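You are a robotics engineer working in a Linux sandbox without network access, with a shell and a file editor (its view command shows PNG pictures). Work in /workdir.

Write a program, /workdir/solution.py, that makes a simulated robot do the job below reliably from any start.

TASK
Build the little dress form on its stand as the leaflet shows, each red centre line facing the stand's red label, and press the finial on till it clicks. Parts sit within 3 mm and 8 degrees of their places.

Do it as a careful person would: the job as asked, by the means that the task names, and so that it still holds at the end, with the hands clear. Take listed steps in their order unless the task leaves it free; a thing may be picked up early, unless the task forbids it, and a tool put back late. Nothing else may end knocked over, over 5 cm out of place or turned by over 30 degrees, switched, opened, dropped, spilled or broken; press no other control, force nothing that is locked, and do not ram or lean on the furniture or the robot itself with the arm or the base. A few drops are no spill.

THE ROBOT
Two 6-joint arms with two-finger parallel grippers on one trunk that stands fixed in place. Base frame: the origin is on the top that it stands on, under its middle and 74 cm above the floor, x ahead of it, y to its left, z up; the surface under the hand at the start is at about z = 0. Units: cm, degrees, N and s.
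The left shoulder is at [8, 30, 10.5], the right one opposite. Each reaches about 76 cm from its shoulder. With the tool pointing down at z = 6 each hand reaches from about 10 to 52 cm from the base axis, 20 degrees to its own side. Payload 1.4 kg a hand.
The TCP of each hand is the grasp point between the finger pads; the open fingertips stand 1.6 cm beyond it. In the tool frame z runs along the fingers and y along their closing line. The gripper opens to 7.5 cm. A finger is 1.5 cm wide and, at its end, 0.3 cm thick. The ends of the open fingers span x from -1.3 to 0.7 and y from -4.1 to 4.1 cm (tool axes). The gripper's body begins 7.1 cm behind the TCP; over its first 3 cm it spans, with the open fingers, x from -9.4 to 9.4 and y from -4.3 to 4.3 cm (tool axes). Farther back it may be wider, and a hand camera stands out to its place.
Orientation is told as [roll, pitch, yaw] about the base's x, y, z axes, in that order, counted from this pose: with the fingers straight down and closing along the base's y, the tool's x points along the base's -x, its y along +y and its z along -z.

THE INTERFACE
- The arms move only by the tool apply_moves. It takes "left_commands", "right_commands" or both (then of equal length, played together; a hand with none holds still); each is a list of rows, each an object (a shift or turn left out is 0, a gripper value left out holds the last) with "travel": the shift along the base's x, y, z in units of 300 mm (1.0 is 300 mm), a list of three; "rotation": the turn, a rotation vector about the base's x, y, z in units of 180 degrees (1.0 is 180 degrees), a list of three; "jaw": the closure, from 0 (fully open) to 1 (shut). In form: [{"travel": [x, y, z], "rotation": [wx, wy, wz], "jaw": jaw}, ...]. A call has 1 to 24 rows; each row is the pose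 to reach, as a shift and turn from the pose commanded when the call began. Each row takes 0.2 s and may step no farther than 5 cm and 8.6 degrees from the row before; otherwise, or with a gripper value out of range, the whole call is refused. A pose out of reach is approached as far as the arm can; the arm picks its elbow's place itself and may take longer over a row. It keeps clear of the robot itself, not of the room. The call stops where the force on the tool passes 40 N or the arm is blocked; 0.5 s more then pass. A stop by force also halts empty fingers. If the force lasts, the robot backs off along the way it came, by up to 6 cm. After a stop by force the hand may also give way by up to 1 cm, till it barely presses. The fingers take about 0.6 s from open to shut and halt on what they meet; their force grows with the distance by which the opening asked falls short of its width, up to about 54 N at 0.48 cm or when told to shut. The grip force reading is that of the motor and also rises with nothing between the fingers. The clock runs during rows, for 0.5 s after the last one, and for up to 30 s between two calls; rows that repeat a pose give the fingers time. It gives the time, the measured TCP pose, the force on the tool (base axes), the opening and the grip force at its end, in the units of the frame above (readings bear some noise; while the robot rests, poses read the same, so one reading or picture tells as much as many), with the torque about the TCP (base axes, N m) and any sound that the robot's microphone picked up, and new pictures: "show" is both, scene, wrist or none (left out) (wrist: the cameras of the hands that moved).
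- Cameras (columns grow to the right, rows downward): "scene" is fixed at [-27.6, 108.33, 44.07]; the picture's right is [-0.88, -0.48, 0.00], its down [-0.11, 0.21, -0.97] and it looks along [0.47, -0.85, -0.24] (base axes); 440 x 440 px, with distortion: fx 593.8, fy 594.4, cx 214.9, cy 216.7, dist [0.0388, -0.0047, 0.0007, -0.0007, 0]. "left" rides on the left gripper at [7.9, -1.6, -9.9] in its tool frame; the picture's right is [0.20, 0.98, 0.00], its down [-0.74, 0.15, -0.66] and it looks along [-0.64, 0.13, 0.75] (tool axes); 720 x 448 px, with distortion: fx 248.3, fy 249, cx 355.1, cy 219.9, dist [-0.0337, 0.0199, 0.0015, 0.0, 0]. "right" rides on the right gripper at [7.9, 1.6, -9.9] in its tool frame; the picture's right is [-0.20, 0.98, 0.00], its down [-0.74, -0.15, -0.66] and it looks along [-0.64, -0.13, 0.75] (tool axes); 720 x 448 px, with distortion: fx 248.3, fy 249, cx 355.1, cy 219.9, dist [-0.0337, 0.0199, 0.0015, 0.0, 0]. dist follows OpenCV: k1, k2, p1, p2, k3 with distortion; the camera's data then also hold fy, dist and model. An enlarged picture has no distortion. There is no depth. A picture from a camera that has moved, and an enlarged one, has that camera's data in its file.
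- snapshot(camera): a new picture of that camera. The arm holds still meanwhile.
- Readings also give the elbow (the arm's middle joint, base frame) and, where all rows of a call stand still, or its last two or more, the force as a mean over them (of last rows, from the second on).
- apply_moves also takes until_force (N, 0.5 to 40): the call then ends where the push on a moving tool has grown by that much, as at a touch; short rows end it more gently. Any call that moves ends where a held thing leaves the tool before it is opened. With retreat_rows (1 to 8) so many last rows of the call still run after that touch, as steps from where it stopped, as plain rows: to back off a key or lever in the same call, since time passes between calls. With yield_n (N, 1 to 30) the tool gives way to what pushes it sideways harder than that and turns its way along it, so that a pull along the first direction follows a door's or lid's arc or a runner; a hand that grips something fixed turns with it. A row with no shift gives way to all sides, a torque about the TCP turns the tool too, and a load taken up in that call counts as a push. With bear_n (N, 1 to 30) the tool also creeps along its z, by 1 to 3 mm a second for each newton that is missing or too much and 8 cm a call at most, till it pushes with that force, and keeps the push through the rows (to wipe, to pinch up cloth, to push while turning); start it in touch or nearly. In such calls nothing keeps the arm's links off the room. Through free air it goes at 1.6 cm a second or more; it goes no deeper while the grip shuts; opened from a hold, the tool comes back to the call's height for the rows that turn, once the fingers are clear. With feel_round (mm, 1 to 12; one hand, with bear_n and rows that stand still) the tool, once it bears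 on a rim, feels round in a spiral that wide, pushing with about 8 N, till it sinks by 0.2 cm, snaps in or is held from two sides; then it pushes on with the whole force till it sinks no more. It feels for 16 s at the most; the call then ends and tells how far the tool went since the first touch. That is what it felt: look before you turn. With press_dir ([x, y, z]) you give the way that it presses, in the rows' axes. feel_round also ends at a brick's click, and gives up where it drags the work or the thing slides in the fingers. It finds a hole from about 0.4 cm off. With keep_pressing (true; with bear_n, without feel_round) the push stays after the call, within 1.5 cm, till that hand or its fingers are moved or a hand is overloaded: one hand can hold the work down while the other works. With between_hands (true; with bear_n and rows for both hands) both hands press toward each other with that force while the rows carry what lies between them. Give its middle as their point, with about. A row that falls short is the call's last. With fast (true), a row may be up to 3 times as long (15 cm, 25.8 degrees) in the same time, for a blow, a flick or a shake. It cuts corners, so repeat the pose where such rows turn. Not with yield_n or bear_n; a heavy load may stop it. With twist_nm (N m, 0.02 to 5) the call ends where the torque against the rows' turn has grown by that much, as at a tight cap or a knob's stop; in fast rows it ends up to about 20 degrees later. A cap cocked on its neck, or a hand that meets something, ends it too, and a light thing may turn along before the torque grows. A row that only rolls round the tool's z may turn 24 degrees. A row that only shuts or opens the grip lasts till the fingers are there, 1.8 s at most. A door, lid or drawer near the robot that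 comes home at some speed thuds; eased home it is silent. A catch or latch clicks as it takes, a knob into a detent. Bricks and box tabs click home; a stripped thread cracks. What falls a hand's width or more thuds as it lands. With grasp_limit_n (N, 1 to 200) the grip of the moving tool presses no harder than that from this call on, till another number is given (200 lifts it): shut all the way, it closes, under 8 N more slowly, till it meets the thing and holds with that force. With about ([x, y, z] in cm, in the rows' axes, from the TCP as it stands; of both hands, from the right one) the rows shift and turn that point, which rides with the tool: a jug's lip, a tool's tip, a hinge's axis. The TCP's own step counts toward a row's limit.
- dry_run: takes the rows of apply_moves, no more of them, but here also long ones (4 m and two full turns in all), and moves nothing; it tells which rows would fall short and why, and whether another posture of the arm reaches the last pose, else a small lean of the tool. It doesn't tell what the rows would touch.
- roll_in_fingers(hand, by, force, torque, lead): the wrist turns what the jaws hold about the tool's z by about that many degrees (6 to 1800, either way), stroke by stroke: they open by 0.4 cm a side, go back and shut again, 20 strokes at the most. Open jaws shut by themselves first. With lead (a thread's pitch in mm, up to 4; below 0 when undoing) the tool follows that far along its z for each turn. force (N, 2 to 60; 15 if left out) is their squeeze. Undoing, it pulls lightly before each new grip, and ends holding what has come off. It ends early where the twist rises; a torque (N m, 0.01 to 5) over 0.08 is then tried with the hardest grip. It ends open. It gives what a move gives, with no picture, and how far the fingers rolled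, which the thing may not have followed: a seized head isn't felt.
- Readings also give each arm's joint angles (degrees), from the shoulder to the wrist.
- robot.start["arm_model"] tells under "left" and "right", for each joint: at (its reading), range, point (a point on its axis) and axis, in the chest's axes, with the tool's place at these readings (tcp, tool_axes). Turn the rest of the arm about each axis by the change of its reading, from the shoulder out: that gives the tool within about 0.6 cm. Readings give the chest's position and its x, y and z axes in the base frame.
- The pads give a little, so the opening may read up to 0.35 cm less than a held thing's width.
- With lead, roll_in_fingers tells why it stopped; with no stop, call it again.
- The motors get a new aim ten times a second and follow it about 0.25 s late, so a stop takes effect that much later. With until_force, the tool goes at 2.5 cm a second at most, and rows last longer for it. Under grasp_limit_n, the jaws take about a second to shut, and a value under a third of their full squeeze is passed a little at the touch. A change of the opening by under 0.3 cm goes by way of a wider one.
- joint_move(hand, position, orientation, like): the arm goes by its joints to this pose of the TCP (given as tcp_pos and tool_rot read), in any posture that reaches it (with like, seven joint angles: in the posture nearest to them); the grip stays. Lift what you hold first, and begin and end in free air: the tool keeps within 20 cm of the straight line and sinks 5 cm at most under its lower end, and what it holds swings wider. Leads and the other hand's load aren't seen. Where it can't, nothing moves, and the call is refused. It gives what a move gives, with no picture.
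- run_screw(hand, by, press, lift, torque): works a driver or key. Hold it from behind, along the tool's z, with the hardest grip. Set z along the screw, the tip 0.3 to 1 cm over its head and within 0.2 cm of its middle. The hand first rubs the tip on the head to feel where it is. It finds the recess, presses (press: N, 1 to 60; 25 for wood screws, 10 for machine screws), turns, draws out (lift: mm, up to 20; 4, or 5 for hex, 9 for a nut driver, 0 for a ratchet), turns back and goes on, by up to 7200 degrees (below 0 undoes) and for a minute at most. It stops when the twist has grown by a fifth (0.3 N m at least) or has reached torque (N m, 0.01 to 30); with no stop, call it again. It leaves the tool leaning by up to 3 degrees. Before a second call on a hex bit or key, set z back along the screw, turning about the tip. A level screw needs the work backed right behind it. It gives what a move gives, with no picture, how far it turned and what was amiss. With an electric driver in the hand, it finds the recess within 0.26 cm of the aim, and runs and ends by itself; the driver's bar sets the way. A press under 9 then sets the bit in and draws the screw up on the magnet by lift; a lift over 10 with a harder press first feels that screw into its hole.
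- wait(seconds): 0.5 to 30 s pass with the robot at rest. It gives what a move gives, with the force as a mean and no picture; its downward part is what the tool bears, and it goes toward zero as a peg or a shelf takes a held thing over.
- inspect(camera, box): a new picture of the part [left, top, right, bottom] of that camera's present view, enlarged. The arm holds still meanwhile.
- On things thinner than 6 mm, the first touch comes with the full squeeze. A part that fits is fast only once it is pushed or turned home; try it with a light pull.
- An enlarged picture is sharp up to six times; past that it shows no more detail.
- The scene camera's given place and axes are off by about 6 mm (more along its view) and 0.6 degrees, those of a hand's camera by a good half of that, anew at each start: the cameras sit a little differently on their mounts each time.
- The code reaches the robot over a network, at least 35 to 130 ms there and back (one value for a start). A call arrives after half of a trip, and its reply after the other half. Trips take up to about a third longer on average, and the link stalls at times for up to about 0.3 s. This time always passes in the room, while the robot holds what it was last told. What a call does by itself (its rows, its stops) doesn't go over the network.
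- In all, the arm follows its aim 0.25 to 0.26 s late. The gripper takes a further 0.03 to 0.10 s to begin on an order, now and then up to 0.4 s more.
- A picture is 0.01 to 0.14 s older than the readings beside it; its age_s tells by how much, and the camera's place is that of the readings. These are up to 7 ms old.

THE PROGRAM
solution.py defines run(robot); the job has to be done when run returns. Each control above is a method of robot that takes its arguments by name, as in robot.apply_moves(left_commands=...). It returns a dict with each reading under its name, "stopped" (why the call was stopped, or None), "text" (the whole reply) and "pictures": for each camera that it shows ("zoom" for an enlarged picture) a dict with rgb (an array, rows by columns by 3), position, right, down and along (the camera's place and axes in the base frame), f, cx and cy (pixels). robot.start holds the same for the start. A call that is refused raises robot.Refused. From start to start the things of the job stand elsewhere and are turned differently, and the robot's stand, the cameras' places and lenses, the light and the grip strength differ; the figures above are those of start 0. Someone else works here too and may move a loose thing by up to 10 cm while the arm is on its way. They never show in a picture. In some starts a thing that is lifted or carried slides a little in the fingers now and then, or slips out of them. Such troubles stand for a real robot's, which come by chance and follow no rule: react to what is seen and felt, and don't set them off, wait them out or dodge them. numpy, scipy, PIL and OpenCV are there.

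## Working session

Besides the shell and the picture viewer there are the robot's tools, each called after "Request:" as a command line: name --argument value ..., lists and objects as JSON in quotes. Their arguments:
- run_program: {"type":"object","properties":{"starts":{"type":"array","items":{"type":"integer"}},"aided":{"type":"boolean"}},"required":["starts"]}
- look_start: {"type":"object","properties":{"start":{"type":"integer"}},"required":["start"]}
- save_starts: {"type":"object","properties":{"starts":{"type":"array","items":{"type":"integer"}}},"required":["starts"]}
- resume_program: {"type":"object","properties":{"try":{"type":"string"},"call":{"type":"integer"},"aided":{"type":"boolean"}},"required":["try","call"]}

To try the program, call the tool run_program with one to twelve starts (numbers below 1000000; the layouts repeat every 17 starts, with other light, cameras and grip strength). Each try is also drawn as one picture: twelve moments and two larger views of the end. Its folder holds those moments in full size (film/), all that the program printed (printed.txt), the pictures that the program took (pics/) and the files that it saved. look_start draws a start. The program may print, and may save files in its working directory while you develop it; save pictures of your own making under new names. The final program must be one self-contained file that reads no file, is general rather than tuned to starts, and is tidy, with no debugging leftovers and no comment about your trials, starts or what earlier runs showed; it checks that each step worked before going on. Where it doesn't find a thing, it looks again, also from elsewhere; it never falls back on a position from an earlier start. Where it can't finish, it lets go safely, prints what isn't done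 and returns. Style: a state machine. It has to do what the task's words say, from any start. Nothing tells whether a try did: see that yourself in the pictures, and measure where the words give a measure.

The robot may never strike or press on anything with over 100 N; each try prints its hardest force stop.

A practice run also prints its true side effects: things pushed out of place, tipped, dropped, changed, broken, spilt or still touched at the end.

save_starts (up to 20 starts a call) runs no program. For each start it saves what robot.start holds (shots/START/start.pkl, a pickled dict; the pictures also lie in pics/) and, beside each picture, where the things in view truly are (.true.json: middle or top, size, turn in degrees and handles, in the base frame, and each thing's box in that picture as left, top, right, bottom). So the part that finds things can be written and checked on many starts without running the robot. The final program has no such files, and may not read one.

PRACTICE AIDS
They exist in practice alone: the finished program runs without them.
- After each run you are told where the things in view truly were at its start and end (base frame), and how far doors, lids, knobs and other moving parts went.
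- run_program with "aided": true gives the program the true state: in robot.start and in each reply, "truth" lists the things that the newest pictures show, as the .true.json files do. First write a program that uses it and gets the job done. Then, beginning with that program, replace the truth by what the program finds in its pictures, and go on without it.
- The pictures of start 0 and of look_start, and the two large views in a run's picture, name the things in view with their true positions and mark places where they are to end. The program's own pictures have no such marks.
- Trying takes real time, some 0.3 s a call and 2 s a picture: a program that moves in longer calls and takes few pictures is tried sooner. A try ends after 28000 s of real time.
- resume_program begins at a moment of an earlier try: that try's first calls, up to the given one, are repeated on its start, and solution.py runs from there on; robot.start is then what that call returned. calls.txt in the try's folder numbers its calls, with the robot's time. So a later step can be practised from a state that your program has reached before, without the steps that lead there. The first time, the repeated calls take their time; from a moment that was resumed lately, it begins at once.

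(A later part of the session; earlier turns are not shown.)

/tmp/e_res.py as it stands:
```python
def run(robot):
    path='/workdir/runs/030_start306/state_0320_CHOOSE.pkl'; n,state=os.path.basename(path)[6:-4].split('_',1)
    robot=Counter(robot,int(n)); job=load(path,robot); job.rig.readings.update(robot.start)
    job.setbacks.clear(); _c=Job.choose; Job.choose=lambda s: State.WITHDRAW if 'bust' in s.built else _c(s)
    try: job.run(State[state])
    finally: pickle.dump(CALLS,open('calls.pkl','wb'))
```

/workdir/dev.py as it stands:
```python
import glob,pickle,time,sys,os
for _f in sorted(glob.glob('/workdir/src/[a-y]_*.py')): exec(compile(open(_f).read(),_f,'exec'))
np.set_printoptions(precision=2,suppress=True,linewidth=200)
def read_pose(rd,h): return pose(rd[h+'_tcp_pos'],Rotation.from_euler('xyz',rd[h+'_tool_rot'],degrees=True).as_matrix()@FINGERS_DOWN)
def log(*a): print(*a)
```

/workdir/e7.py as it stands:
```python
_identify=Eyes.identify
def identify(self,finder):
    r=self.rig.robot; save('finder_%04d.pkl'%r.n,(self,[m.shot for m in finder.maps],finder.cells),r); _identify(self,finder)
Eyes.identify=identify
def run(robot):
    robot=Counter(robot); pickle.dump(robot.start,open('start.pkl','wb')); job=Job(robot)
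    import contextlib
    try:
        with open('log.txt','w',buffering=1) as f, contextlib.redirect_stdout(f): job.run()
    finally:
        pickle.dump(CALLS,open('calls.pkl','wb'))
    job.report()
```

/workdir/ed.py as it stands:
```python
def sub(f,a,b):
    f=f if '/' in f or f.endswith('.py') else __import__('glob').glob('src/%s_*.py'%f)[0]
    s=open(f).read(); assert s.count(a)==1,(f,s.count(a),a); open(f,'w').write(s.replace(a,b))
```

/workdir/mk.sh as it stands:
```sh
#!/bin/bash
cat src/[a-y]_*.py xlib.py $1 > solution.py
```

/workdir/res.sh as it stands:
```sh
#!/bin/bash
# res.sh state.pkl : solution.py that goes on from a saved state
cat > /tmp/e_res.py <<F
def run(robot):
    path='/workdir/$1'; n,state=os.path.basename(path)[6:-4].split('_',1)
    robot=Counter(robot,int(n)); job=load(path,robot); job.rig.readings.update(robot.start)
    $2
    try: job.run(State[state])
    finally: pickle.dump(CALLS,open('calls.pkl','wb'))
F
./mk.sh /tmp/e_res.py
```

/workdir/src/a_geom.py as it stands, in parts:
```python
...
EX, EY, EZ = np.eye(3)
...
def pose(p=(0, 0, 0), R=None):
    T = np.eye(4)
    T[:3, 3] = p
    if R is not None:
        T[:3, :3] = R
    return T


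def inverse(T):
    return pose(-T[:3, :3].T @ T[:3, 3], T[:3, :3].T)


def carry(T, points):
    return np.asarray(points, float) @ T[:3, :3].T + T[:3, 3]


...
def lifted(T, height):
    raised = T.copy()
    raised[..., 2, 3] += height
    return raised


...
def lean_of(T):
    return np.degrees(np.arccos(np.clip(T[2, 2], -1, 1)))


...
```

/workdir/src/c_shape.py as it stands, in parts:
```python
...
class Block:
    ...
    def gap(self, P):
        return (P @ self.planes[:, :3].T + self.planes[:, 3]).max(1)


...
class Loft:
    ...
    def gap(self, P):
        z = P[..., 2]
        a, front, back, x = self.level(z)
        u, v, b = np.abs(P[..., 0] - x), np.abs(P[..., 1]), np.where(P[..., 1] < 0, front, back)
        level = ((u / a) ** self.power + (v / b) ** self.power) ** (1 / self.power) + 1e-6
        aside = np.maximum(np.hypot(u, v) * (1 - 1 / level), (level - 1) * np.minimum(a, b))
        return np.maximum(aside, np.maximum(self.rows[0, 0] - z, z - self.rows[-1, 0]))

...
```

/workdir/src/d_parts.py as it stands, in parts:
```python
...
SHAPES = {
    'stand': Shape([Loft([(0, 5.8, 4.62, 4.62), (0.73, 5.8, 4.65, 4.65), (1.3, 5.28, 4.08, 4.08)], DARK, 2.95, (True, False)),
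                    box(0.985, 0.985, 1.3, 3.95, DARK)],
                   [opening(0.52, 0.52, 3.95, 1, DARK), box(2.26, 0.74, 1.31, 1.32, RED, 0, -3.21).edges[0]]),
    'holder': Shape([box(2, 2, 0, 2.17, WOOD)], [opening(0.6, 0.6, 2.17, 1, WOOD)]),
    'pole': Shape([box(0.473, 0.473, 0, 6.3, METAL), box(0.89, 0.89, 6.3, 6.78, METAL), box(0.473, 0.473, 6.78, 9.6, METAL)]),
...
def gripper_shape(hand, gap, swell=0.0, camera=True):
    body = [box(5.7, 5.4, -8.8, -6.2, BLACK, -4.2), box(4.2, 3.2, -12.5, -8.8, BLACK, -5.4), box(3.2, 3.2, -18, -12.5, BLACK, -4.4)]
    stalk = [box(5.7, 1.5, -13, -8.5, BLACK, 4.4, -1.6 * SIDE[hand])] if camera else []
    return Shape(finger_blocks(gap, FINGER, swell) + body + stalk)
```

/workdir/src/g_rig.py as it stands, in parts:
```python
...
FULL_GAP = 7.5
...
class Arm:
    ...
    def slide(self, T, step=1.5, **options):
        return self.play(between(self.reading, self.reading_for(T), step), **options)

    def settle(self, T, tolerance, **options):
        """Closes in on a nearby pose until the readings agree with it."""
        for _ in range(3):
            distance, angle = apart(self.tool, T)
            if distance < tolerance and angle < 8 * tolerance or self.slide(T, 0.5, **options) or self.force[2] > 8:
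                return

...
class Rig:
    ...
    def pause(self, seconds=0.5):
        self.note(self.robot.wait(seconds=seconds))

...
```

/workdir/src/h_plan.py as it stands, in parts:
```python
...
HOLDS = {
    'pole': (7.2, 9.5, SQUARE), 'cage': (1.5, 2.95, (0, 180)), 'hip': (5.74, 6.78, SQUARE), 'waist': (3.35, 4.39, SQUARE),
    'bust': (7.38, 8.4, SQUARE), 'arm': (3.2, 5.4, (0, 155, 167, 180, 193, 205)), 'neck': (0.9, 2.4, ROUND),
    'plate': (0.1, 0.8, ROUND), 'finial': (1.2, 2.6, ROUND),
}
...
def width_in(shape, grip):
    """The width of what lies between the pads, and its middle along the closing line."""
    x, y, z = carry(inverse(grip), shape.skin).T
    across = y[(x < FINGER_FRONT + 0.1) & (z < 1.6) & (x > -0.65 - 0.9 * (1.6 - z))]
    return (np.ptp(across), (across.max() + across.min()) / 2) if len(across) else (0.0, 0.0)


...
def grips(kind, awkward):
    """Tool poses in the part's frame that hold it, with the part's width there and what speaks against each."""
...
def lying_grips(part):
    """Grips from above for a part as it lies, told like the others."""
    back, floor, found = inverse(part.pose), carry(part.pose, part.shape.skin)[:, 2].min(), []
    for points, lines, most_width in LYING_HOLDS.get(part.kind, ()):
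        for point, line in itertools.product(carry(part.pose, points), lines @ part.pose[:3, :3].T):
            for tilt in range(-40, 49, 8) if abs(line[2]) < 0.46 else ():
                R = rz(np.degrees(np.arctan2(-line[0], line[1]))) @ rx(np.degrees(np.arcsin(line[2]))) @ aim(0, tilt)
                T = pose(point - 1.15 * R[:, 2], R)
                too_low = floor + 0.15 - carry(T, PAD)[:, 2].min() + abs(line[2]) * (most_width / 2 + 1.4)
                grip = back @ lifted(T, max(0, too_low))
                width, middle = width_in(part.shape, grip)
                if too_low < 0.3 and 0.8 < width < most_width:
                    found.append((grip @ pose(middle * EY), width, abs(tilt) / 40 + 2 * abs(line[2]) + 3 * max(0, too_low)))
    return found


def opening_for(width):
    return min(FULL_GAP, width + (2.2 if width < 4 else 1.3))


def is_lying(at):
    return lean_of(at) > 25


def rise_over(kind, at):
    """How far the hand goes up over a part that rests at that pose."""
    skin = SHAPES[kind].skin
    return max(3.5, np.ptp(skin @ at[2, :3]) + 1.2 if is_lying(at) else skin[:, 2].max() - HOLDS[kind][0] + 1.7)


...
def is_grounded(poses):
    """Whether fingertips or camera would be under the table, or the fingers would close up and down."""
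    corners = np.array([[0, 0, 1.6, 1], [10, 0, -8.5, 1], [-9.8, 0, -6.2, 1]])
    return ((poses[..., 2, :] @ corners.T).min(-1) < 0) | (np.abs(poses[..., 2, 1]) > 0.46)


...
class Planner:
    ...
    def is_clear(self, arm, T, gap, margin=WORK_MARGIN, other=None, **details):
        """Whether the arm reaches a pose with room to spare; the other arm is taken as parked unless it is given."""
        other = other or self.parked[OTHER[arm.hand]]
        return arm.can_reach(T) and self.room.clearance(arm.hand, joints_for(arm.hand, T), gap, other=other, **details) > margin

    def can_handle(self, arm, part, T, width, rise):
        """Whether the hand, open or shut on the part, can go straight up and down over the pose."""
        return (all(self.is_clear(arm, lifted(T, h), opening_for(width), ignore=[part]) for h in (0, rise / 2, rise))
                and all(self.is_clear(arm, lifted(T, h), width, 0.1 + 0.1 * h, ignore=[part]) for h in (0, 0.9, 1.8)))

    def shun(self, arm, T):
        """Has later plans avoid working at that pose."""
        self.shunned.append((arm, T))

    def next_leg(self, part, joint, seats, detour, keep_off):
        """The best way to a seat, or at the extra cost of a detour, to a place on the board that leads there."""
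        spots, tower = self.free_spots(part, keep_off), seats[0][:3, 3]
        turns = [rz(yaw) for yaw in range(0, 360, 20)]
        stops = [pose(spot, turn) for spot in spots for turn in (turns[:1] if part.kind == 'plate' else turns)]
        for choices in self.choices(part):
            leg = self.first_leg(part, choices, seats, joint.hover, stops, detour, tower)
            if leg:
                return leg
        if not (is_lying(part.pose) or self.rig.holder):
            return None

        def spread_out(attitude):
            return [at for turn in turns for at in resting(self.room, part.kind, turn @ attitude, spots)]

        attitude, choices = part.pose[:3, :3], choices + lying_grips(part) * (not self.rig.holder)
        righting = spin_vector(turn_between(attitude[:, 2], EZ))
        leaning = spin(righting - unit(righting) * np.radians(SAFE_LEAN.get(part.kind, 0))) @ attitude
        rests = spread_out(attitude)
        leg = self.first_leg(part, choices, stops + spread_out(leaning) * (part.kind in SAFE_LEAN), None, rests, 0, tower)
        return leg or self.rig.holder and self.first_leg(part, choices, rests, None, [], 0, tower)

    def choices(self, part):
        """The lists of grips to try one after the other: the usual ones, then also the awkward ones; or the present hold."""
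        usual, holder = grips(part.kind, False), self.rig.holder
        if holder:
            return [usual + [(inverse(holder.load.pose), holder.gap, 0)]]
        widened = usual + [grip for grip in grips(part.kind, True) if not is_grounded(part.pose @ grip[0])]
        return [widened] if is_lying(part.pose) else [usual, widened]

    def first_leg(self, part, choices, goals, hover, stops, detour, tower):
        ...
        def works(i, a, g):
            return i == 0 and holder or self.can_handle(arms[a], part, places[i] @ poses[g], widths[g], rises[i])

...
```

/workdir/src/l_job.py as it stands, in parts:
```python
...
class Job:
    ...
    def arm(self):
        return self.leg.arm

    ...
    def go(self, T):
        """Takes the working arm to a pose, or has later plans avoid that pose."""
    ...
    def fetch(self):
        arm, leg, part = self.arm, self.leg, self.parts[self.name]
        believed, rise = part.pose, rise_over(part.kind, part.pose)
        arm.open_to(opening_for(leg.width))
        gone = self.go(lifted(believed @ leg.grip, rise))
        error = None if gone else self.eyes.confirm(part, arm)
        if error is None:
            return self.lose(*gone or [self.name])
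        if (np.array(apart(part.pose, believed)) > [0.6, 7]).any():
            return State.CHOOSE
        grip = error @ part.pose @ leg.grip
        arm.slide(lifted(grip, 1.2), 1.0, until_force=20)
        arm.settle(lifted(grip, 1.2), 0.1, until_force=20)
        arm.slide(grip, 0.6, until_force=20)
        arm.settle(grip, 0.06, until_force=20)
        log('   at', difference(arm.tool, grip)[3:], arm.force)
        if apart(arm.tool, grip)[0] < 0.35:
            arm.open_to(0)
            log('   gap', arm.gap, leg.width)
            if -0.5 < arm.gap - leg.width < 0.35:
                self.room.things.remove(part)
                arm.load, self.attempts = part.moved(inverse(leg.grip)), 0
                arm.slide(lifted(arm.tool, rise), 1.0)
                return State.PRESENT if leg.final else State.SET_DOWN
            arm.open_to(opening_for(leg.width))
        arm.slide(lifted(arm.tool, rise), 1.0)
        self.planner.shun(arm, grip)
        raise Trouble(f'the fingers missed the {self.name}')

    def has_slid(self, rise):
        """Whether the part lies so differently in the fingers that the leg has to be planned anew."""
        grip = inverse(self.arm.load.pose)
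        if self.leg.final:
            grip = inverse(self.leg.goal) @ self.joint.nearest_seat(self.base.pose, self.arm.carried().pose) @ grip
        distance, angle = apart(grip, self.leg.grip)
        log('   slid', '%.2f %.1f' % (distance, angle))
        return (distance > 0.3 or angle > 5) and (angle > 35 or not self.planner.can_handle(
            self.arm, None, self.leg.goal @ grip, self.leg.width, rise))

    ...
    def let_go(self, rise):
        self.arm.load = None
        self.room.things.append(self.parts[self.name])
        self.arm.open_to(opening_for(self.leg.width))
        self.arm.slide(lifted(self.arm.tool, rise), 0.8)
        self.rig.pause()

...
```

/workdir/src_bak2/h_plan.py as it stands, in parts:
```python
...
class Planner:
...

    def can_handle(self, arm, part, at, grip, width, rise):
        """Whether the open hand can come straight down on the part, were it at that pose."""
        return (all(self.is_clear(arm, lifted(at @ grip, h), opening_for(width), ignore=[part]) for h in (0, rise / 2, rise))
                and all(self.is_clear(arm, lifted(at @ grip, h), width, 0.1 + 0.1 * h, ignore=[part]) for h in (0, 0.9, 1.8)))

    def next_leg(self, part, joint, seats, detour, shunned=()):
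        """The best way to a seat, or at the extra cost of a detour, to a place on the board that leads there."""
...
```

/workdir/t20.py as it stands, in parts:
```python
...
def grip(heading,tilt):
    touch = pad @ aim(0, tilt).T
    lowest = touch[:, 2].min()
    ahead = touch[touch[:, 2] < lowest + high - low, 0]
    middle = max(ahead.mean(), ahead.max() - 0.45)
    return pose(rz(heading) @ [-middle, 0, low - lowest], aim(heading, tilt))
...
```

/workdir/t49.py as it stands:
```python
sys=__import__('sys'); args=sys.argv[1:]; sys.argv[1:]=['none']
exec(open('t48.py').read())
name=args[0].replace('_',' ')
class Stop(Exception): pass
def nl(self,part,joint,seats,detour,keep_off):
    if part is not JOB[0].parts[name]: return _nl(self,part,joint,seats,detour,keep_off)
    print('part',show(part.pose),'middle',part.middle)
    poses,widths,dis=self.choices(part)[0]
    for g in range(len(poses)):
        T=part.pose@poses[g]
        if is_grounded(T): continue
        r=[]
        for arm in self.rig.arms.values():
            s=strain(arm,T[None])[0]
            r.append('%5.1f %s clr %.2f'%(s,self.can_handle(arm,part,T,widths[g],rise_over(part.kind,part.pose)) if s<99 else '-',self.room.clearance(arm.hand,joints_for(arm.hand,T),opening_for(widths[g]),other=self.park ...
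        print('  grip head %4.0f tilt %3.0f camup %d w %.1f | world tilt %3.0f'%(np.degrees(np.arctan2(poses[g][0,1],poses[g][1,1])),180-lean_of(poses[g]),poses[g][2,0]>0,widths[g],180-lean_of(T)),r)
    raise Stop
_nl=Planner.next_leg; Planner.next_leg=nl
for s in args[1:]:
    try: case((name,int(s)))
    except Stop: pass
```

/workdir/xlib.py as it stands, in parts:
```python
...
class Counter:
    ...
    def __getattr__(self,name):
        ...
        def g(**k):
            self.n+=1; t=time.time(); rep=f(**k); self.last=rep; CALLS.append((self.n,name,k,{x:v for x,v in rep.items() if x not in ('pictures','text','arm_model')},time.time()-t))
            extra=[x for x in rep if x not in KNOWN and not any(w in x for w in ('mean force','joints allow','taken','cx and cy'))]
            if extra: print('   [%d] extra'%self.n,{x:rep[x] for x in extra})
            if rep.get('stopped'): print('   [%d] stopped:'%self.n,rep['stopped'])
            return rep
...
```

```bash
cd /workdir && cat > /tmp/p4.py <<'EOF'
from ed import sub
sub('h','''def rise_over(kind, at):''','''def backed_off(T, distance, at):
    """The hand some way from a grip on a part at that pose: straight up, or along the fingers where the part lies and may overhang."""
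    return T @ pose(-distance * EZ) if is_lying(at) else lifted(T, distance)


def comes_in(shape, grip, width):
    """Whether the open hand gets to a grip along its fingers without touching the part."""
    hand, skin = gripper_shape('left', round(opening_for(width), 1), 0.0, False), carry(inverse(grip), shape.skin)
    return all(hand.gap(skin + distance * EZ).min() > 0.04 for distance in (0, 1, 2.5))


def rise_over(kind, at):''')
sub('h','''    def can_handle(self, arm, part, T, width, rise):
        """Whether the hand, open or shut on the part, can go straight up and down over the pose."""
        return (all(self.is_clear(arm, lifted(T, h), opening_for(width), ignore=[part]) for h in (0, rise / 2, rise))
                and all(''','''    def can_handle(self, arm, part, at, grip, width, rise):
        """Whether the hand, open or shut on the part, can come and go with the part at that pose."""
        T = at @ grip
        way = [lifted(T, h) for h in (0, rise / 2, rise)] + [backed_off(T, h, at) for h in (rise / 2, rise) if is_lying(at)]
        return (all(self.is_clear(arm, step, opening_for(width), ignore=[part]) for step in way)
                and all(''')
sub('h','''self.can_handle(arms[a], part, places[i] @ poses[g], widths[g], rises[i])''','''self.can_handle(arms[a], part, places[i], poses[g], widths[g], rises[i])''')
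sub('h','''        widened = usual + [grip for grip in grips(part.kind, True) if not is_grounded(part.pose @ grip[0])]
''','''        widened = usual + [(grip, width, dislike) for grip, width, dislike in grips(part.kind, True)
                           if not is_grounded(part.pose @ grip) and comes_in(part.shape, grip, width)]
''')
sub('h','''if too_low < 0.3 and 0.8 < width < most_width:''','''if too_low < 0.3 and 0.8 < width < most_width and comes_in(part.shape, grip @ pose(middle * EY), width):''')
sub('h','''None, rests, 0, tower)
        return leg or''','''None, rests, max(0, detour), tower)
        return leg or''')
sub('l','''            self.arm, None, self.leg.goal @ grip, self.leg.width, rise))''','''            self.arm, None, self.leg.goal, grip, self.leg.width, rise))''')
sub('l','''        gone = self.go(lifted(believed @ leg.grip, rise))''','''        gone = self.go(backed_off(believed @ leg.grip, rise, believed))''')
sub('l','''        arm.slide(lifted(grip, 1.2), 1.0, until_force=20)
        arm.settle(lifted(grip, 1.2), 0.1, until_force=20)
''','''        close_by = backed_off(grip, 2.5 if is_lying(believed) else 1.2, believed)
        arm.slide(close_by, 1.0, until_force=20)
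        arm.settle(close_by, 0.1, until_force=20)
''')
sub('l','''        arm.slide(lifted(arm.tool, rise), 1.0)
        self.planner.shun(arm, grip)''','''        arm.slide(backed_off(arm.tool, rise, believed), 1.0)
        self.planner.shun(arm, grip)''')
sub('l','''        self.arm.slide(lifted(self.arm.tool, rise), 0.8)
        self.rig.pause()''','''        self.arm.slide(backed_off(self.arm.tool, rise, self.leg.goal), 0.8)
        self.rig.pause()''')
EOF
PYTHONPATH=. python /tmp/p4.py; sed -n '/^class Shape/,$p' src/c_shape.py | sed -n 1,75p; cat > /tmp/q.py <<'EOF'
exec(open('/workdir/dev.py').read())
import time
for k in HOLDS:
    t=time.time(); g=grips(k,True); ok=[comes_in(SHAPES[k],T,w) for T,w,_ in g]; u=grips(k,False)
    print(k,len(g),sum(ok),'usual',len(u),sum(comes_in(SHAPES[k],T,w) for T,w,_ in u),'%.1fs'%(time.time()-t), sorted({(round(180-lean_of(T)),int(T[2,0]>0)) for (T,w,_),o in zip(g,ok) if not o}))
EOF
python /tmp/q.py
```

```text
class Shape:
    """Solids that hide and collide, and further lines that only show."""

    def __init__(self, solids, lines=(), bulk=None):
        self.solids = list(solids)
        self.edges = [edge for solid in solids for edge in solid.edges] + list(lines)
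        self.bulk = list(bulk or solids)
        self.skin = np.concatenate([solid.skin for solid in self.bulk])
        self.middle = (self.skin.min(0) + self.skin.max(0)) / 2
        self.radius = np.linalg.norm(self.skin - self.middle, axis=1).max()

    def hides(self, P, eye):
        hidden = np.zeros(len(P), bool)
        ray = unit(P - eye)
        near = np.linalg.norm(np.cross(self.middle - eye, ray), axis=1) < self.radius
        for solid in self.solids if near.any() else ():
            hidden[near] |= solid.hides(P[near], eye)
        return hidden

    def outline(self, eye):
        """Visible edge points, their normals across the line of sight, paint, and whether the shape ends there."""
        parts = [(*edge.outline(eye), edge.paint) for edge in self.edges]
        P, N, rim = (np.concatenate([part[i] for part in parts]) for i in range(3))
        paint = np.concatenate([np.full(len(part[0]), part[3]) for part in parts])
        seen = ~self.hides(P, eye)
        return P[seen], N[seen], paint[seen], rim[seen]

    def gap(self, P):
        return np.min([solid.gap(P) for solid in self.bulk], 0)

pole 136 136 usual 60 60 0.2s []
cage 476 476 usual 30 30 0.4s []
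hip 124 122 usual 60 60 0.2s [(45, 1)]
waist 125 124 usual 60 60 0.2s [(45, 1)]
bust 134 134 usual 60 60 0.4s []
arm 816 816 usual 90 90 0.7s []
neck 816 816 usual 360 360 0.6s []
plate 816 816 usual 360 360 0.4s []
finial 816 816 usual 360 360 0.5s []
```

```bash
cd /workdir && PYTHONPATH=. python - <<'EOF'
from ed import sub
sub('h','''                if width < FULL_GAP - 0.7:
''','''                if width < min(FULL_GAP - 0.7, width_in(SHAPES[kind], at)[0] + 0.3):
''')
EOF
python /tmp/q.py; sed -i 's/self.can_handle(arm,part,T,widths\[g\]/self.can_handle(arm,part,part.pose,poses[g],widths[g]/' t49.py; export OMP_NUM_THREADS=1; ./res.sh runs/030_start306/state_0320_CHOOSE.pkl "job.setbacks.clear(); _c=Job.choose; Job.choose=lambda s: State.WITHDRAW if 'bust' in s.built or s.setbacks['bust']>5 else _c(s)"; sed -i "s/'cx and cy'))/'cx and cy','stops so far'))/" xlib.py; ./mk.sh /tmp/e_res.py; (timeout 1500 python t48.py 10 first_arm pole hip bust neck > /tmp/t48b.txt 2>&1 &)
```

```text
pole 116 116 usual 60 60 0.1s []
cage 476 476 usual 30 30 0.3s []
hip 112 110 usual 60 60 0.2s [(45, 1)]
waist 112 111 usual 60 60 0.1s [(45, 1)]
bust 112 112 usual 60 60 0.2s []
arm 816 816 usual 90 90 0.6s []
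neck 801 801 usual 360 360 0.5s []
plate 816 816 usual 360 360 0.3s []
finial 816 816 usual 360 360 0.4s []
```

Request:
resume_program --try "030_start306" --call 320 --aided true

```text
start 306: the program ran to its end; ended at 677 s after 128 calls; force stops 0; side effects: none; picture: runs/033_start306/film.png
truly, at the start (base frame, cm): square form pole middle [45.6, 11.0, 5.4], turned -90.0 degrees; skirt cage middle [30.0, 9.1, 2.1], turned -16.0 degrees; hip section middle [46.6, -8.8, 4.0], turned -180.0 degrees; waist section middle [8.8, -10.3, 2.2], turned -83.0 degrees; bust section middle [34.6, 23.6, 4.8], turned -16.0 degrees; neck section middle [37.6, -31.8, 2.5], turned -88.0 degrees; form arm middle [52.2, -21.3, 4.2], turned -79.0 degrees; form arm middle [33.8, 37.1, 3.6], turned 0.0 degrees; neck plate middle [19.7, -15.8, 1.0], turned 92.0 degrees; wooden finial middle [49.0, -34.2, 2.1], turned -135.0 degrees; blue project board middle [35.6, -2.0, 1.4], turned -90.0 degrees; small form stand middle [31.6, -2.0, 2.6], turned -90.0 degrees; dress form leaflet middle [65.4, -2.0, 13.3], turned -90.0 degrees
truly, at the end (base frame, cm): square form pole middle [31.6, -2.0, 6.8], turned -180.0 degrees; skirt cage middle [31.6, -2.0, 8.1], turned -90.0 degrees; hip section middle [31.7, -2.0, 13.0], turned -90.0 degrees; waist section middle [31.5, -1.9, 17.4], turned -90.0 degrees; bust section middle [31.1, -2.0, 22.6], turned -90.0 degrees; neck section middle [37.6, -31.8, 2.5], turned -88.0 degrees; form arm middle [52.2, -21.3, 4.2], turned -79.0 degrees; form arm middle [33.8, 37.1, 3.6], turned 0.0 degrees; wooden finial middle [49.0, -34.2, 2.1], turned -135.0 degrees
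tilt 3 (own yaw 180)
   slid 0.23 2.6
   down [ 0.07 -0.06 -0.03] [-1.4 -1.2  0.8]
      refit 0.76 #398 bust [ 32.13 -22.37   0.52] yaw 179.9 lean 0.4 TRUE d[-0.04  0.05 -0.07] yaw 180 tilt 0 (own yaw 180)
== CHOOSE bust call 398 clock 613.5 real 166 cpu 6
   plan bust 99 right grip yaw 180 tilt 55 w 0.9 FINAL [31.9  -2.16 18.35] yaw -89.5 lean 0.1
== FETCH bust call 398 clock 613.5 real 167 cpu 6
      round first arm 0.76
      round neck 0.88
      round finial 0.90
      refit 0.75 #403 bust [ 32.12 -22.42   0.55] yaw 179.6 lean 0.3 TRUE d[-0.04  0.01 -0.03] yaw 180 tilt 0 (own yaw 179)
   at [-0.05 -0.08 -0.09] [-1.3 -1.  -1.4]
   gap 0.81 0.8600000000000001
== PRESENT bust call 413 clock 632.5 real 190 cpu 7
      refit 0.83 #422 bust [32.02 -2.29 21.56] yaw -90.0 lean 1.1 TRUE d[-0.06 -0.02 -0.02] yaw -91 tilt 1 (own yaw -90)
   sight [0.22 3.22 1.48] base 0.70 [-1.  -0.4 -1. ]
   slid 0.11 1.0
== LINE_UP bust call 422 clock 646.4 real 216 cpu 8
   settle [-0.09  0.04  1.47] [1.1 1.8 0.8]
   settle [-0.02 -0.02  1.46] [-0.6 -0.3 -1.3]
      refit 0.84 #429 bust [31.79 -2.05 19.81] yaw -88.9 lean 0.2 TRUE d[ 0.02 -0.04  0.02] yaw -90 tilt 0 (own yaw -89)
   sight [0.2  1.46 0.23] base 0.71 [-0.1  0.1 -2.3]
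   slid 0.12 0.2
== ENTER bust call 430 clock 653.2 real 231 cpu 8
   push 0.78 [ 0.15 -0.03  0.61] [-0.4  0.3 -1.1]
      refit 0.83 #434 bust [31.99 -2.29 18.95] yaw -89.0 lean 0.6 TRUE d[-0.04 -0.04 -0.04] yaw -90 tilt 1 (own yaw -89)
   sight [0.04 0.61 0.63] base 0.70 [-0.1 -0.2 -0.2]
== SEAT bust call 434 clock 656.5 real 241 cpu 8
   push 0.39 [ 0.12 -0.12  0.33] [-0.2 -0.4  0.2]
   push 0.05 [-0.03 -0.04  0.04] [ 0.7 -0.1 -0.3]
   push -0.15 [-0.06  0.01  0.01] [2.1 0.3 0.2]
      refit 0.81 #440 bust [31.92 -2.18 18.35] yaw -89.0 lean 0.4 TRUE d[-0.04  0.02 -0.04] yaw -90 tilt 0 (own yaw -89)
   sight [0.   0.   0.49] base 0.65 [ 1.1 -0.8 -0.4]
== RELEASE bust call 440 clock 661.7 real 257 cpu 9
   eased [ 0.02 -0.04  0.03] [-3.2 -1.2 -3.6]
== CHECK bust call 444 clock 667.0 real 266 cpu 9
      refit 0.79 #446 bust [31.88 -2.22 18.32] yaw -89.1 lean 0.1 TRUE d[ 0.03  0.01 -0.07] yaw -90 tilt 0 (own yaw -89)
   check bust [ 0.03 -0.02  0.17] bust [31.88 -2.22 18.32] yaw -89.1 lean 0.1 TRUE d[ 0.03  0.01 -0.07] yaw -90 tilt 0 (own yaw -89)
== CHOOSE bust call 446 clock 667.0 real 269 cpu 9
== WITHDRAW bust call 446 clock 667.0 real 269 cpu 9
Not done: first arm, second arm, neck, plate, finial not in place (the part has left the fingers).
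```

```bash
cd /workdir && cp -r src src_bak9; ./mk.sh e7.py; grep -v invented /tmp/t48b.txt | cut -c1-250
```

```text
first arm 9 / 10
   BAD first arm seed 7 layout 16 at [30.  1.] stand 7 lean 91 axis -12 cpu 5 plat:rU there is no way to take the first arm there is no way to take the first arm there is no way to take the first arm
pole 10 / 10
hip 10 / 10
bust 10 / 10
neck 9 / 10
   BAD neck seed 9 layout 7 at [38.  3.] stand 6 lean 98 axis -96 cpu 8 there is no way to take the neck there is no way to take the neck there is no way to take the neck
```

Request:
run_program --starts '[1011,1012,1013,1014,1015,1016,1017,1018]' --aided false

```text
start 1011: the program ran to its end; ended at 1038 s after 674 calls; force stops 0; side effects: none; picture: runs/034_start1011/film.png
truly, at the start (base frame, cm): square form pole middle [45.6, 16.0, 5.4], turned -90.0 degrees; skirt cage middle [13.9, -2.1, 1.8], turned 121.0 degrees; hip section middle [47.3, -31.9, 3.9], turned -67.0 degrees; waist section middle [1.9, 16.7, 2.2], turned 14.0 degrees; bust section middle [27.6, 21.1, 4.8], turned -137.0 degrees; neck section middle [40.9, 8.1, 2.5], turned -23.0 degrees; form arm middle [35.0, 36.2, 4.2], turned 37.0 degrees; neck plate middle [27.4, -15.7, 1.0], turned 103.0 degrees; wooden finial middle [51.4, -9.9, 2.1], turned 96.0 degrees; blue project board middle [35.6, 3.0, 1.4], turned -90.0 degrees; small form stand middle [31.6, 3.0, 2.6], turned -90.0 degrees; dress form leaflet middle [65.4, 3.0, 13.3], turned -90.0 degrees
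truly, at the end (base frame, cm): square form pole middle [31.6, 3.0, 6.8], turned -90.0 degrees; skirt cage middle [31.6, 3.0, 8.1], turned 90.0 degrees; hip section middle [31.8, 3.0, 13.0], turned -90.0 degrees; waist section middle [31.6, 2.9, 17.4], turned -90.0 degrees; bust section middle [31.2, 3.0, 22.6], turned -90.0 degrees; neck section middle [31.6, 3.0, 27.5], turned -91.0 degrees; form arm middle [31.6, -2.9, 21.3], turned -90.0 degrees; form arm middle [31.6, 8.8, 21.3], turned 90.0 degrees; neck plate middle [31.6, 3.0, 28.4], turned 92.0 degrees; wooden finial middle [31.6, 3.0, 30.3], turned 124.0 degrees
The form is built and the finial has clicked.

start 1012: the program ran to its end; ended at 918 s after 646 calls; force stops 0; side effects: none; picture: runs/034_start1012/film.png
truly, at the start (base frame, cm): square form pole middle [45.6, 11.0, 5.4], turned -90.0 degrees; skirt cage middle [17.5, 29.2, 2.1], turned 166.0 degrees; hip section middle [47.5, -28.4, 4.0], turned 127.0 degrees; waist section middle [20.2, -0.3, 2.8], turned -35.0 degrees; bust section middle [47.3, 30.9, 4.8], turned -161.0 degrees; neck section middle [35.7, -23.2, 2.5], turned -115.0 degrees; form arm middle [39.8, -15.4, 4.2], turned -154.0 degrees; form arm middle [42.7, 1.5, 4.2], turned -40.0 degrees; neck plate middle [17.1, -16.7, 1.0], turned -162.0 degrees; wooden finial middle [30.9, 6.9, 2.1], turned -55.0 degrees; blue project board middle [35.6, -2.0, 1.4], turned -90.0 degrees; small form stand middle [31.6, -2.0, 2.6], turned -90.0 degrees; dress form leaflet middle [65.5, 1.1, 13.3], turned -90.0 degrees
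truly, at the end (base frame, cm): skirt cage middle [31.6, -2.0, 8.1], turned 90.0 degrees; hip section middle [31.8, -2.0, 13.0], turned -90.0 degrees; waist section middle [31.5, -2.0, 17.4], turned -90.0 degrees; bust section middle [31.2, -2.0, 22.6], turned -90.0 degrees; neck section middle [31.6, -2.0, 27.5], turned -89.0 degrees; form arm middle [31.5, -7.9, 21.3], turned -90.0 degrees; form arm middle [31.6, 3.9, 21.3], turned 90.0 degrees; neck plate middle [31.6, -2.0, 28.4], turned -146.0 degrees; wooden finial middle [31.6, -2.0, 30.3], turned -60.0 degrees
The form is built and the finial has clicked.

start 1013: the program ran to its end; ended at 902 s after 649 calls; force stops 0; side effects: none; picture: runs/034_start1013/film.png
truly, at the start (base frame, cm): square form pole middle [45.6, 11.0, 5.4], turned -90.0 degrees; skirt cage middle [25.1, -14.2, 2.1], turned -45.0 degrees; hip section middle [20.9, -1.7, 4.0], turned -172.0 degrees; waist section middle [37.9, 33.0, 2.7], turned -76.0 degrees; bust section middle [50.2, 31.1, 4.8], turned -131.0 degrees; neck section middle [41.0, 12.6, 2.5], turned -26.0 degrees; form arm middle [22.3, -23.9, 4.2], turned 112.0 degrees; form arm middle [33.8, 36.9, 1.3], turned 177.0 degrees; neck plate middle [40.4, -9.7, 1.0], turned -152.0 degrees; wooden finial middle [42.2, -1.2, 2.1], turned -160.0 degrees; blue project board middle [35.6, -2.0, 1.4], turned -90.0 degrees; small form stand middle [31.6, -2.0, 2.6], turned -90.0 degrees; dress form leaflet middle [65.4, -2.0, 13.3], turned -90.0 degrees
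truly, at the end (base frame, cm): skirt cage middle [31.6, -2.0, 8.1], turned -90.0 degrees; hip section middle [31.8, -2.1, 13.0], turned -90.0 degrees; waist section middle [31.6, -2.1, 17.4], turned -90.0 degrees; bust section middle [31.2, -2.1, 22.6], turned -90.0 degrees; neck section middle [31.6, -2.2, 27.5], turned -89.0 degrees; form arm middle [31.6, -8.0, 21.3], turned -90.0 degrees; form arm middle [31.6, 3.7, 21.3], turned 90.0 degrees; neck plate middle [31.6, -2.2, 28.4], turned -114.0 degrees; wooden finial middle [31.6, -2.2, 30.3], turned -62.0 degrees
The form is built and the finial has clicked.

start 1014: the program ran to its end; ended at 892 s after 634 calls; force stops 0; side effects: none; picture: runs/034_start1014/film.png
truly, at the start (base frame, cm): square form pole middle [45.6, 21.0, 5.4], turned -90.0 degrees; skirt cage middle [38.9, 33.4, 2.1], turned 25.0 degrees; hip section middle [47.7, -12.4, 4.0], turned 121.0 degrees; waist section middle [33.4, 24.4, 2.8], turned -11.0 degrees; bust section middle [46.5, 12.5, 4.8], turned -77.0 degrees; form arm middle [49.1, 1.0, 4.2], turned 103.0 degrees; neck plate middle [35.4, -12.2, 1.0], turned -13.0 degrees; wooden finial middle [38.5, 17.3, 2.1], turned 35.0 degrees; blue project board middle [35.6, 8.0, 1.4], turned -90.0 degrees; small form stand middle [31.6, 8.0, 2.6], turned -90.0 degrees; dress form leaflet middle [65.9, 9.2, 13.3], turned -89.0 degrees
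truly, at the end (base frame, cm): square form pole middle [31.6, 8.0, 6.8], turned -90.0 degrees; skirt cage middle [31.7, 8.0, 8.1], turned -91.0 degrees; hip section middle [31.8, 8.0, 13.0], turned -91.0 degrees; waist section middle [31.6, 8.0, 17.4], turned -91.0 degrees; bust section middle [31.3, 8.0, 22.6], turned -90.0 degrees; neck section middle [31.7, 7.9, 27.5], turned -92.0 degrees; form arm middle [31.7, 2.1, 21.3], turned -90.0 degrees; form arm middle [31.7, 13.8, 21.3], turned 90.0 degrees; neck plate middle [31.7, 7.9, 28.4], turned -66.0 degrees; wooden finial middle [31.7, 7.9, 30.3], turned 70.0 degrees
The form is built and the finial has clicked.

start 1015: the program ran to its end; ended at 800 s after 508 calls; force stops 0; side effects: none; picture: runs/034_start1015/film.png
truly, at the start (base frame, cm): square form pole middle [45.6, 1.0, 5.4], turned -90.0 degrees; skirt cage middle [14.2, 20.2, 1.8], turned 150.0 degrees; hip section middle [32.5, -48.1, 3.8], turned 8.0 degrees; waist section middle [29.7, 22.8, 2.7], turned -85.0 degrees; bust section middle [47.5, 15.2, 4.8], turned -85.0 degrees; neck section middle [43.1, -13.2, 2.5], turned 157.0 degrees; form arm middle [7.1, -13.6, 3.6], turned 81.0 degrees; form arm middle [16.8, 12.3, 4.2], turned -91.0 degrees; neck plate middle [46.9, -42.4, 1.0], turned 65.0 degrees; blue project board middle [35.6, -12.0, 1.4], turned -90.0 degrees; small form stand middle [31.6, -12.0, 2.6], turned -90.0 degrees; dress form leaflet middle [65.4, -12.0, 13.3], turned -90.0 degrees
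truly, at the end (base frame, cm): square form pole middle [31.6, -12.0, 6.8], turned 180.0 degrees; skirt cage middle [31.6, -12.0, 8.1], turned 90.0 degrees; hip section middle [31.8, -12.0, 13.0], turned -90.0 degrees; waist section middle [31.6, -12.0, 17.4], turned -90.0 degrees; bust section middle [39.4, 0.3, 2.8], turned 48.0 degrees; neck section middle [36.5, -32.1, 2.5], turned -119.0 degrees; neck plate middle [46.9, -42.4, 1.0], turned 65.0 degrees; blue denim shorts middle [16.7, 77.0, 0.5], its own corners (two of the hem, then the upper outer ends) [[40.5, 108.6, 1.3], [40.4, 45.4, 0.8], [-7.4, 57.2, 0.8], [-7.4, 96.5, 1.7]], the middle of its top edge [-7.5, 77.0, 0.4], 100% lying open; small form stand middle [31.6, -12.0, 2.6], turned -90.0 degrees; blue project board middle [35.6, -12.0, 1.4], turned -90.0 degrees
Not done: bust, first arm, second arm, neck, plate, finial not in place (there is no way to take the bust).

start 1016: the program ran to its end; ended at 1003 s after 611 calls; force stops 0; side effects: none; picture: runs/034_start1016/film.png
truly, at the start (base frame, cm): square form pole middle [45.6, 11.0, 5.4], turned -90.0 degrees; skirt cage middle [36.9, 26.6, 2.1], turned -112.0 degrees; hip section middle [38.0, -37.0, 3.9], turned -11.0 degrees; waist section middle [14.9, 16.2, 2.6], turned -179.0 degrees; bust section middle [50.8, 27.5, 4.8], turned -144.0 degrees; neck section middle [27.4, -11.8, 2.5], turned 147.0 degrees; form arm middle [39.2, -2.9, 4.2], turned 171.0 degrees; form arm middle [25.2, 8.9, 4.2], turned -39.0 degrees; neck plate middle [21.6, 0.5, 1.0], turned 0.0 degrees; wooden finial middle [26.1, -24.0, 2.1], turned -86.0 degrees; blue project board middle [35.6, -2.0, 1.4], turned -90.0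 degrees; small form stand middle [31.6, -2.0, 2.6], turned -90.0 degrees; dress form leaflet middle [65.4, -2.0, 13.3], turned -90.0 degrees
truly, at the end (base frame, cm): skirt cage middle [31.6, -2.1, 8.1], turned 90.0 degrees; bust section middle [59.4, 23.5, 2.9], turned -93.0 degrees; neck section middle [36.7, -22.2, 2.5], turned -123.0 degrees; form arm middle [46.9, -21.9, 4.2], turned -160.0 degrees; form arm middle [21.3, 22.8, 4.2], turned 41.0 degrees; neck plate middle [46.7, -12.0, 1.0], turned -6.0 degrees; wooden finial middle [26.1, -24.0, 2.1], turned -86.0 degrees
Not done: bust, first arm, second arm, neck, plate, finial not in place (bust not found).

start 1017: the program ran to its end; ended at 961 s after 655 calls; force stops 0; side effects: none; picture: runs/034_start1017/film.png
truly, at the start (base frame, cm): square form pole middle [45.6, 16.0, 5.4], turned -90.0 degrees; skirt cage middle [20.0, 8.0, 2.1], turned 5.0 degrees; hip section middle [38.2, -20.6, 4.0], turned -123.0 degrees; waist section middle [38.6, 13.6, 2.8], turned 4.0 degrees; bust section middle [45.1, 36.3, 4.8], turned -94.0 degrees; neck section middle [25.1, -7.8, 2.5], turned -41.0 degrees; form arm middle [18.8, -4.6, 4.2], turned -129.0 degrees; form arm middle [54.0, 27.2, 4.2], turned -7.0 degrees; neck plate middle [41.7, 5.9, 1.0], turned 59.0 degrees; wooden finial middle [23.6, -0.4, 2.1], turned -38.0 degrees; blue project board middle [35.6, 3.0, 1.4], turned -90.0 degrees; small form stand middle [31.6, 3.0, 2.6], turned -90.0 degrees; dress form leaflet middle [65.4, 3.0, 13.3], turned -90.0 degrees
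truly, at the end (base frame, cm): skirt cage middle [31.7, 3.0, 8.1], turned -90.0 degrees; hip section middle [31.8, 3.0, 13.0], turned -90.0 degrees; waist section middle [31.6, 2.9, 17.4], turned -90.0 degrees; bust section middle [31.3, 2.9, 22.6], turned -90.0 degrees; neck section middle [31.7, 2.9, 27.5], turned -91.0 degrees; form arm middle [31.7, -3.0, 21.3], turned -90.0 degrees; form arm middle [31.7, 8.7, 21.3], turned 90.0 degrees; neck plate middle [31.7, 2.8, 28.4], turned 5.0 degrees; wooden finial middle [31.7, 2.8, 30.3], turned 0.0 degrees
The form is built and the finial has clicked.

start 1018: the program ran to its end; ended at 1131 s after 782 calls; force stops 0; side effects: none; picture: runs/034_start1018/film.png
truly, at the start (base frame, cm): square form pole middle [45.6, 11.0, 5.4], turned -90.0 degrees; skirt cage middle [19.2, 10.0, 2.1], turned -38.0 degrees; hip section middle [45.1, -1.9, 4.0], turned -87.0 degrees; waist section middle [47.2, 29.3, 2.8], turned -167.0 degrees; bust section middle [36.2, 10.0, 4.8], turned -23.0 degrees; neck section middle [36.6, -21.2, 2.5], turned 15.0 degrees; form arm middle [19.5, 0.5, 4.2], turned -30.0 degrees; form arm middle [10.7, -13.9, 3.6], turned 68.0 degrees; neck plate middle [37.2, -13.6, 1.0], turned -46.0 degrees; wooden finial middle [49.3, 9.2, 2.1], turned 91.0 degrees; blue project board middle [35.6, -2.0, 1.4], turned -90.0 degrees; small form stand middle [31.6, -2.0, 2.6], turned -90.0 degrees; dress form leaflet middle [65.4, -2.0, 13.3], turned -90.0 degrees
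truly, at the end (base frame, cm): skirt cage middle [31.6, -2.0, 8.1], turned -89.0 degrees; hip section middle [31.7, -2.0, 13.0], turned -90.0 degrees; waist section middle [31.5, -2.0, 17.4], turned -90.0 degrees; bust section middle [31.1, -2.1, 22.6], turned -90.0 degrees; neck section middle [31.5, -2.1, 27.5], turned -89.0 degrees; form arm middle [31.5, 3.8, 21.3], turned 90.0 degrees; form arm middle [31.6, -7.9, 21.3], turned -90.0 degrees
The form is built and the finial has clicked.
```

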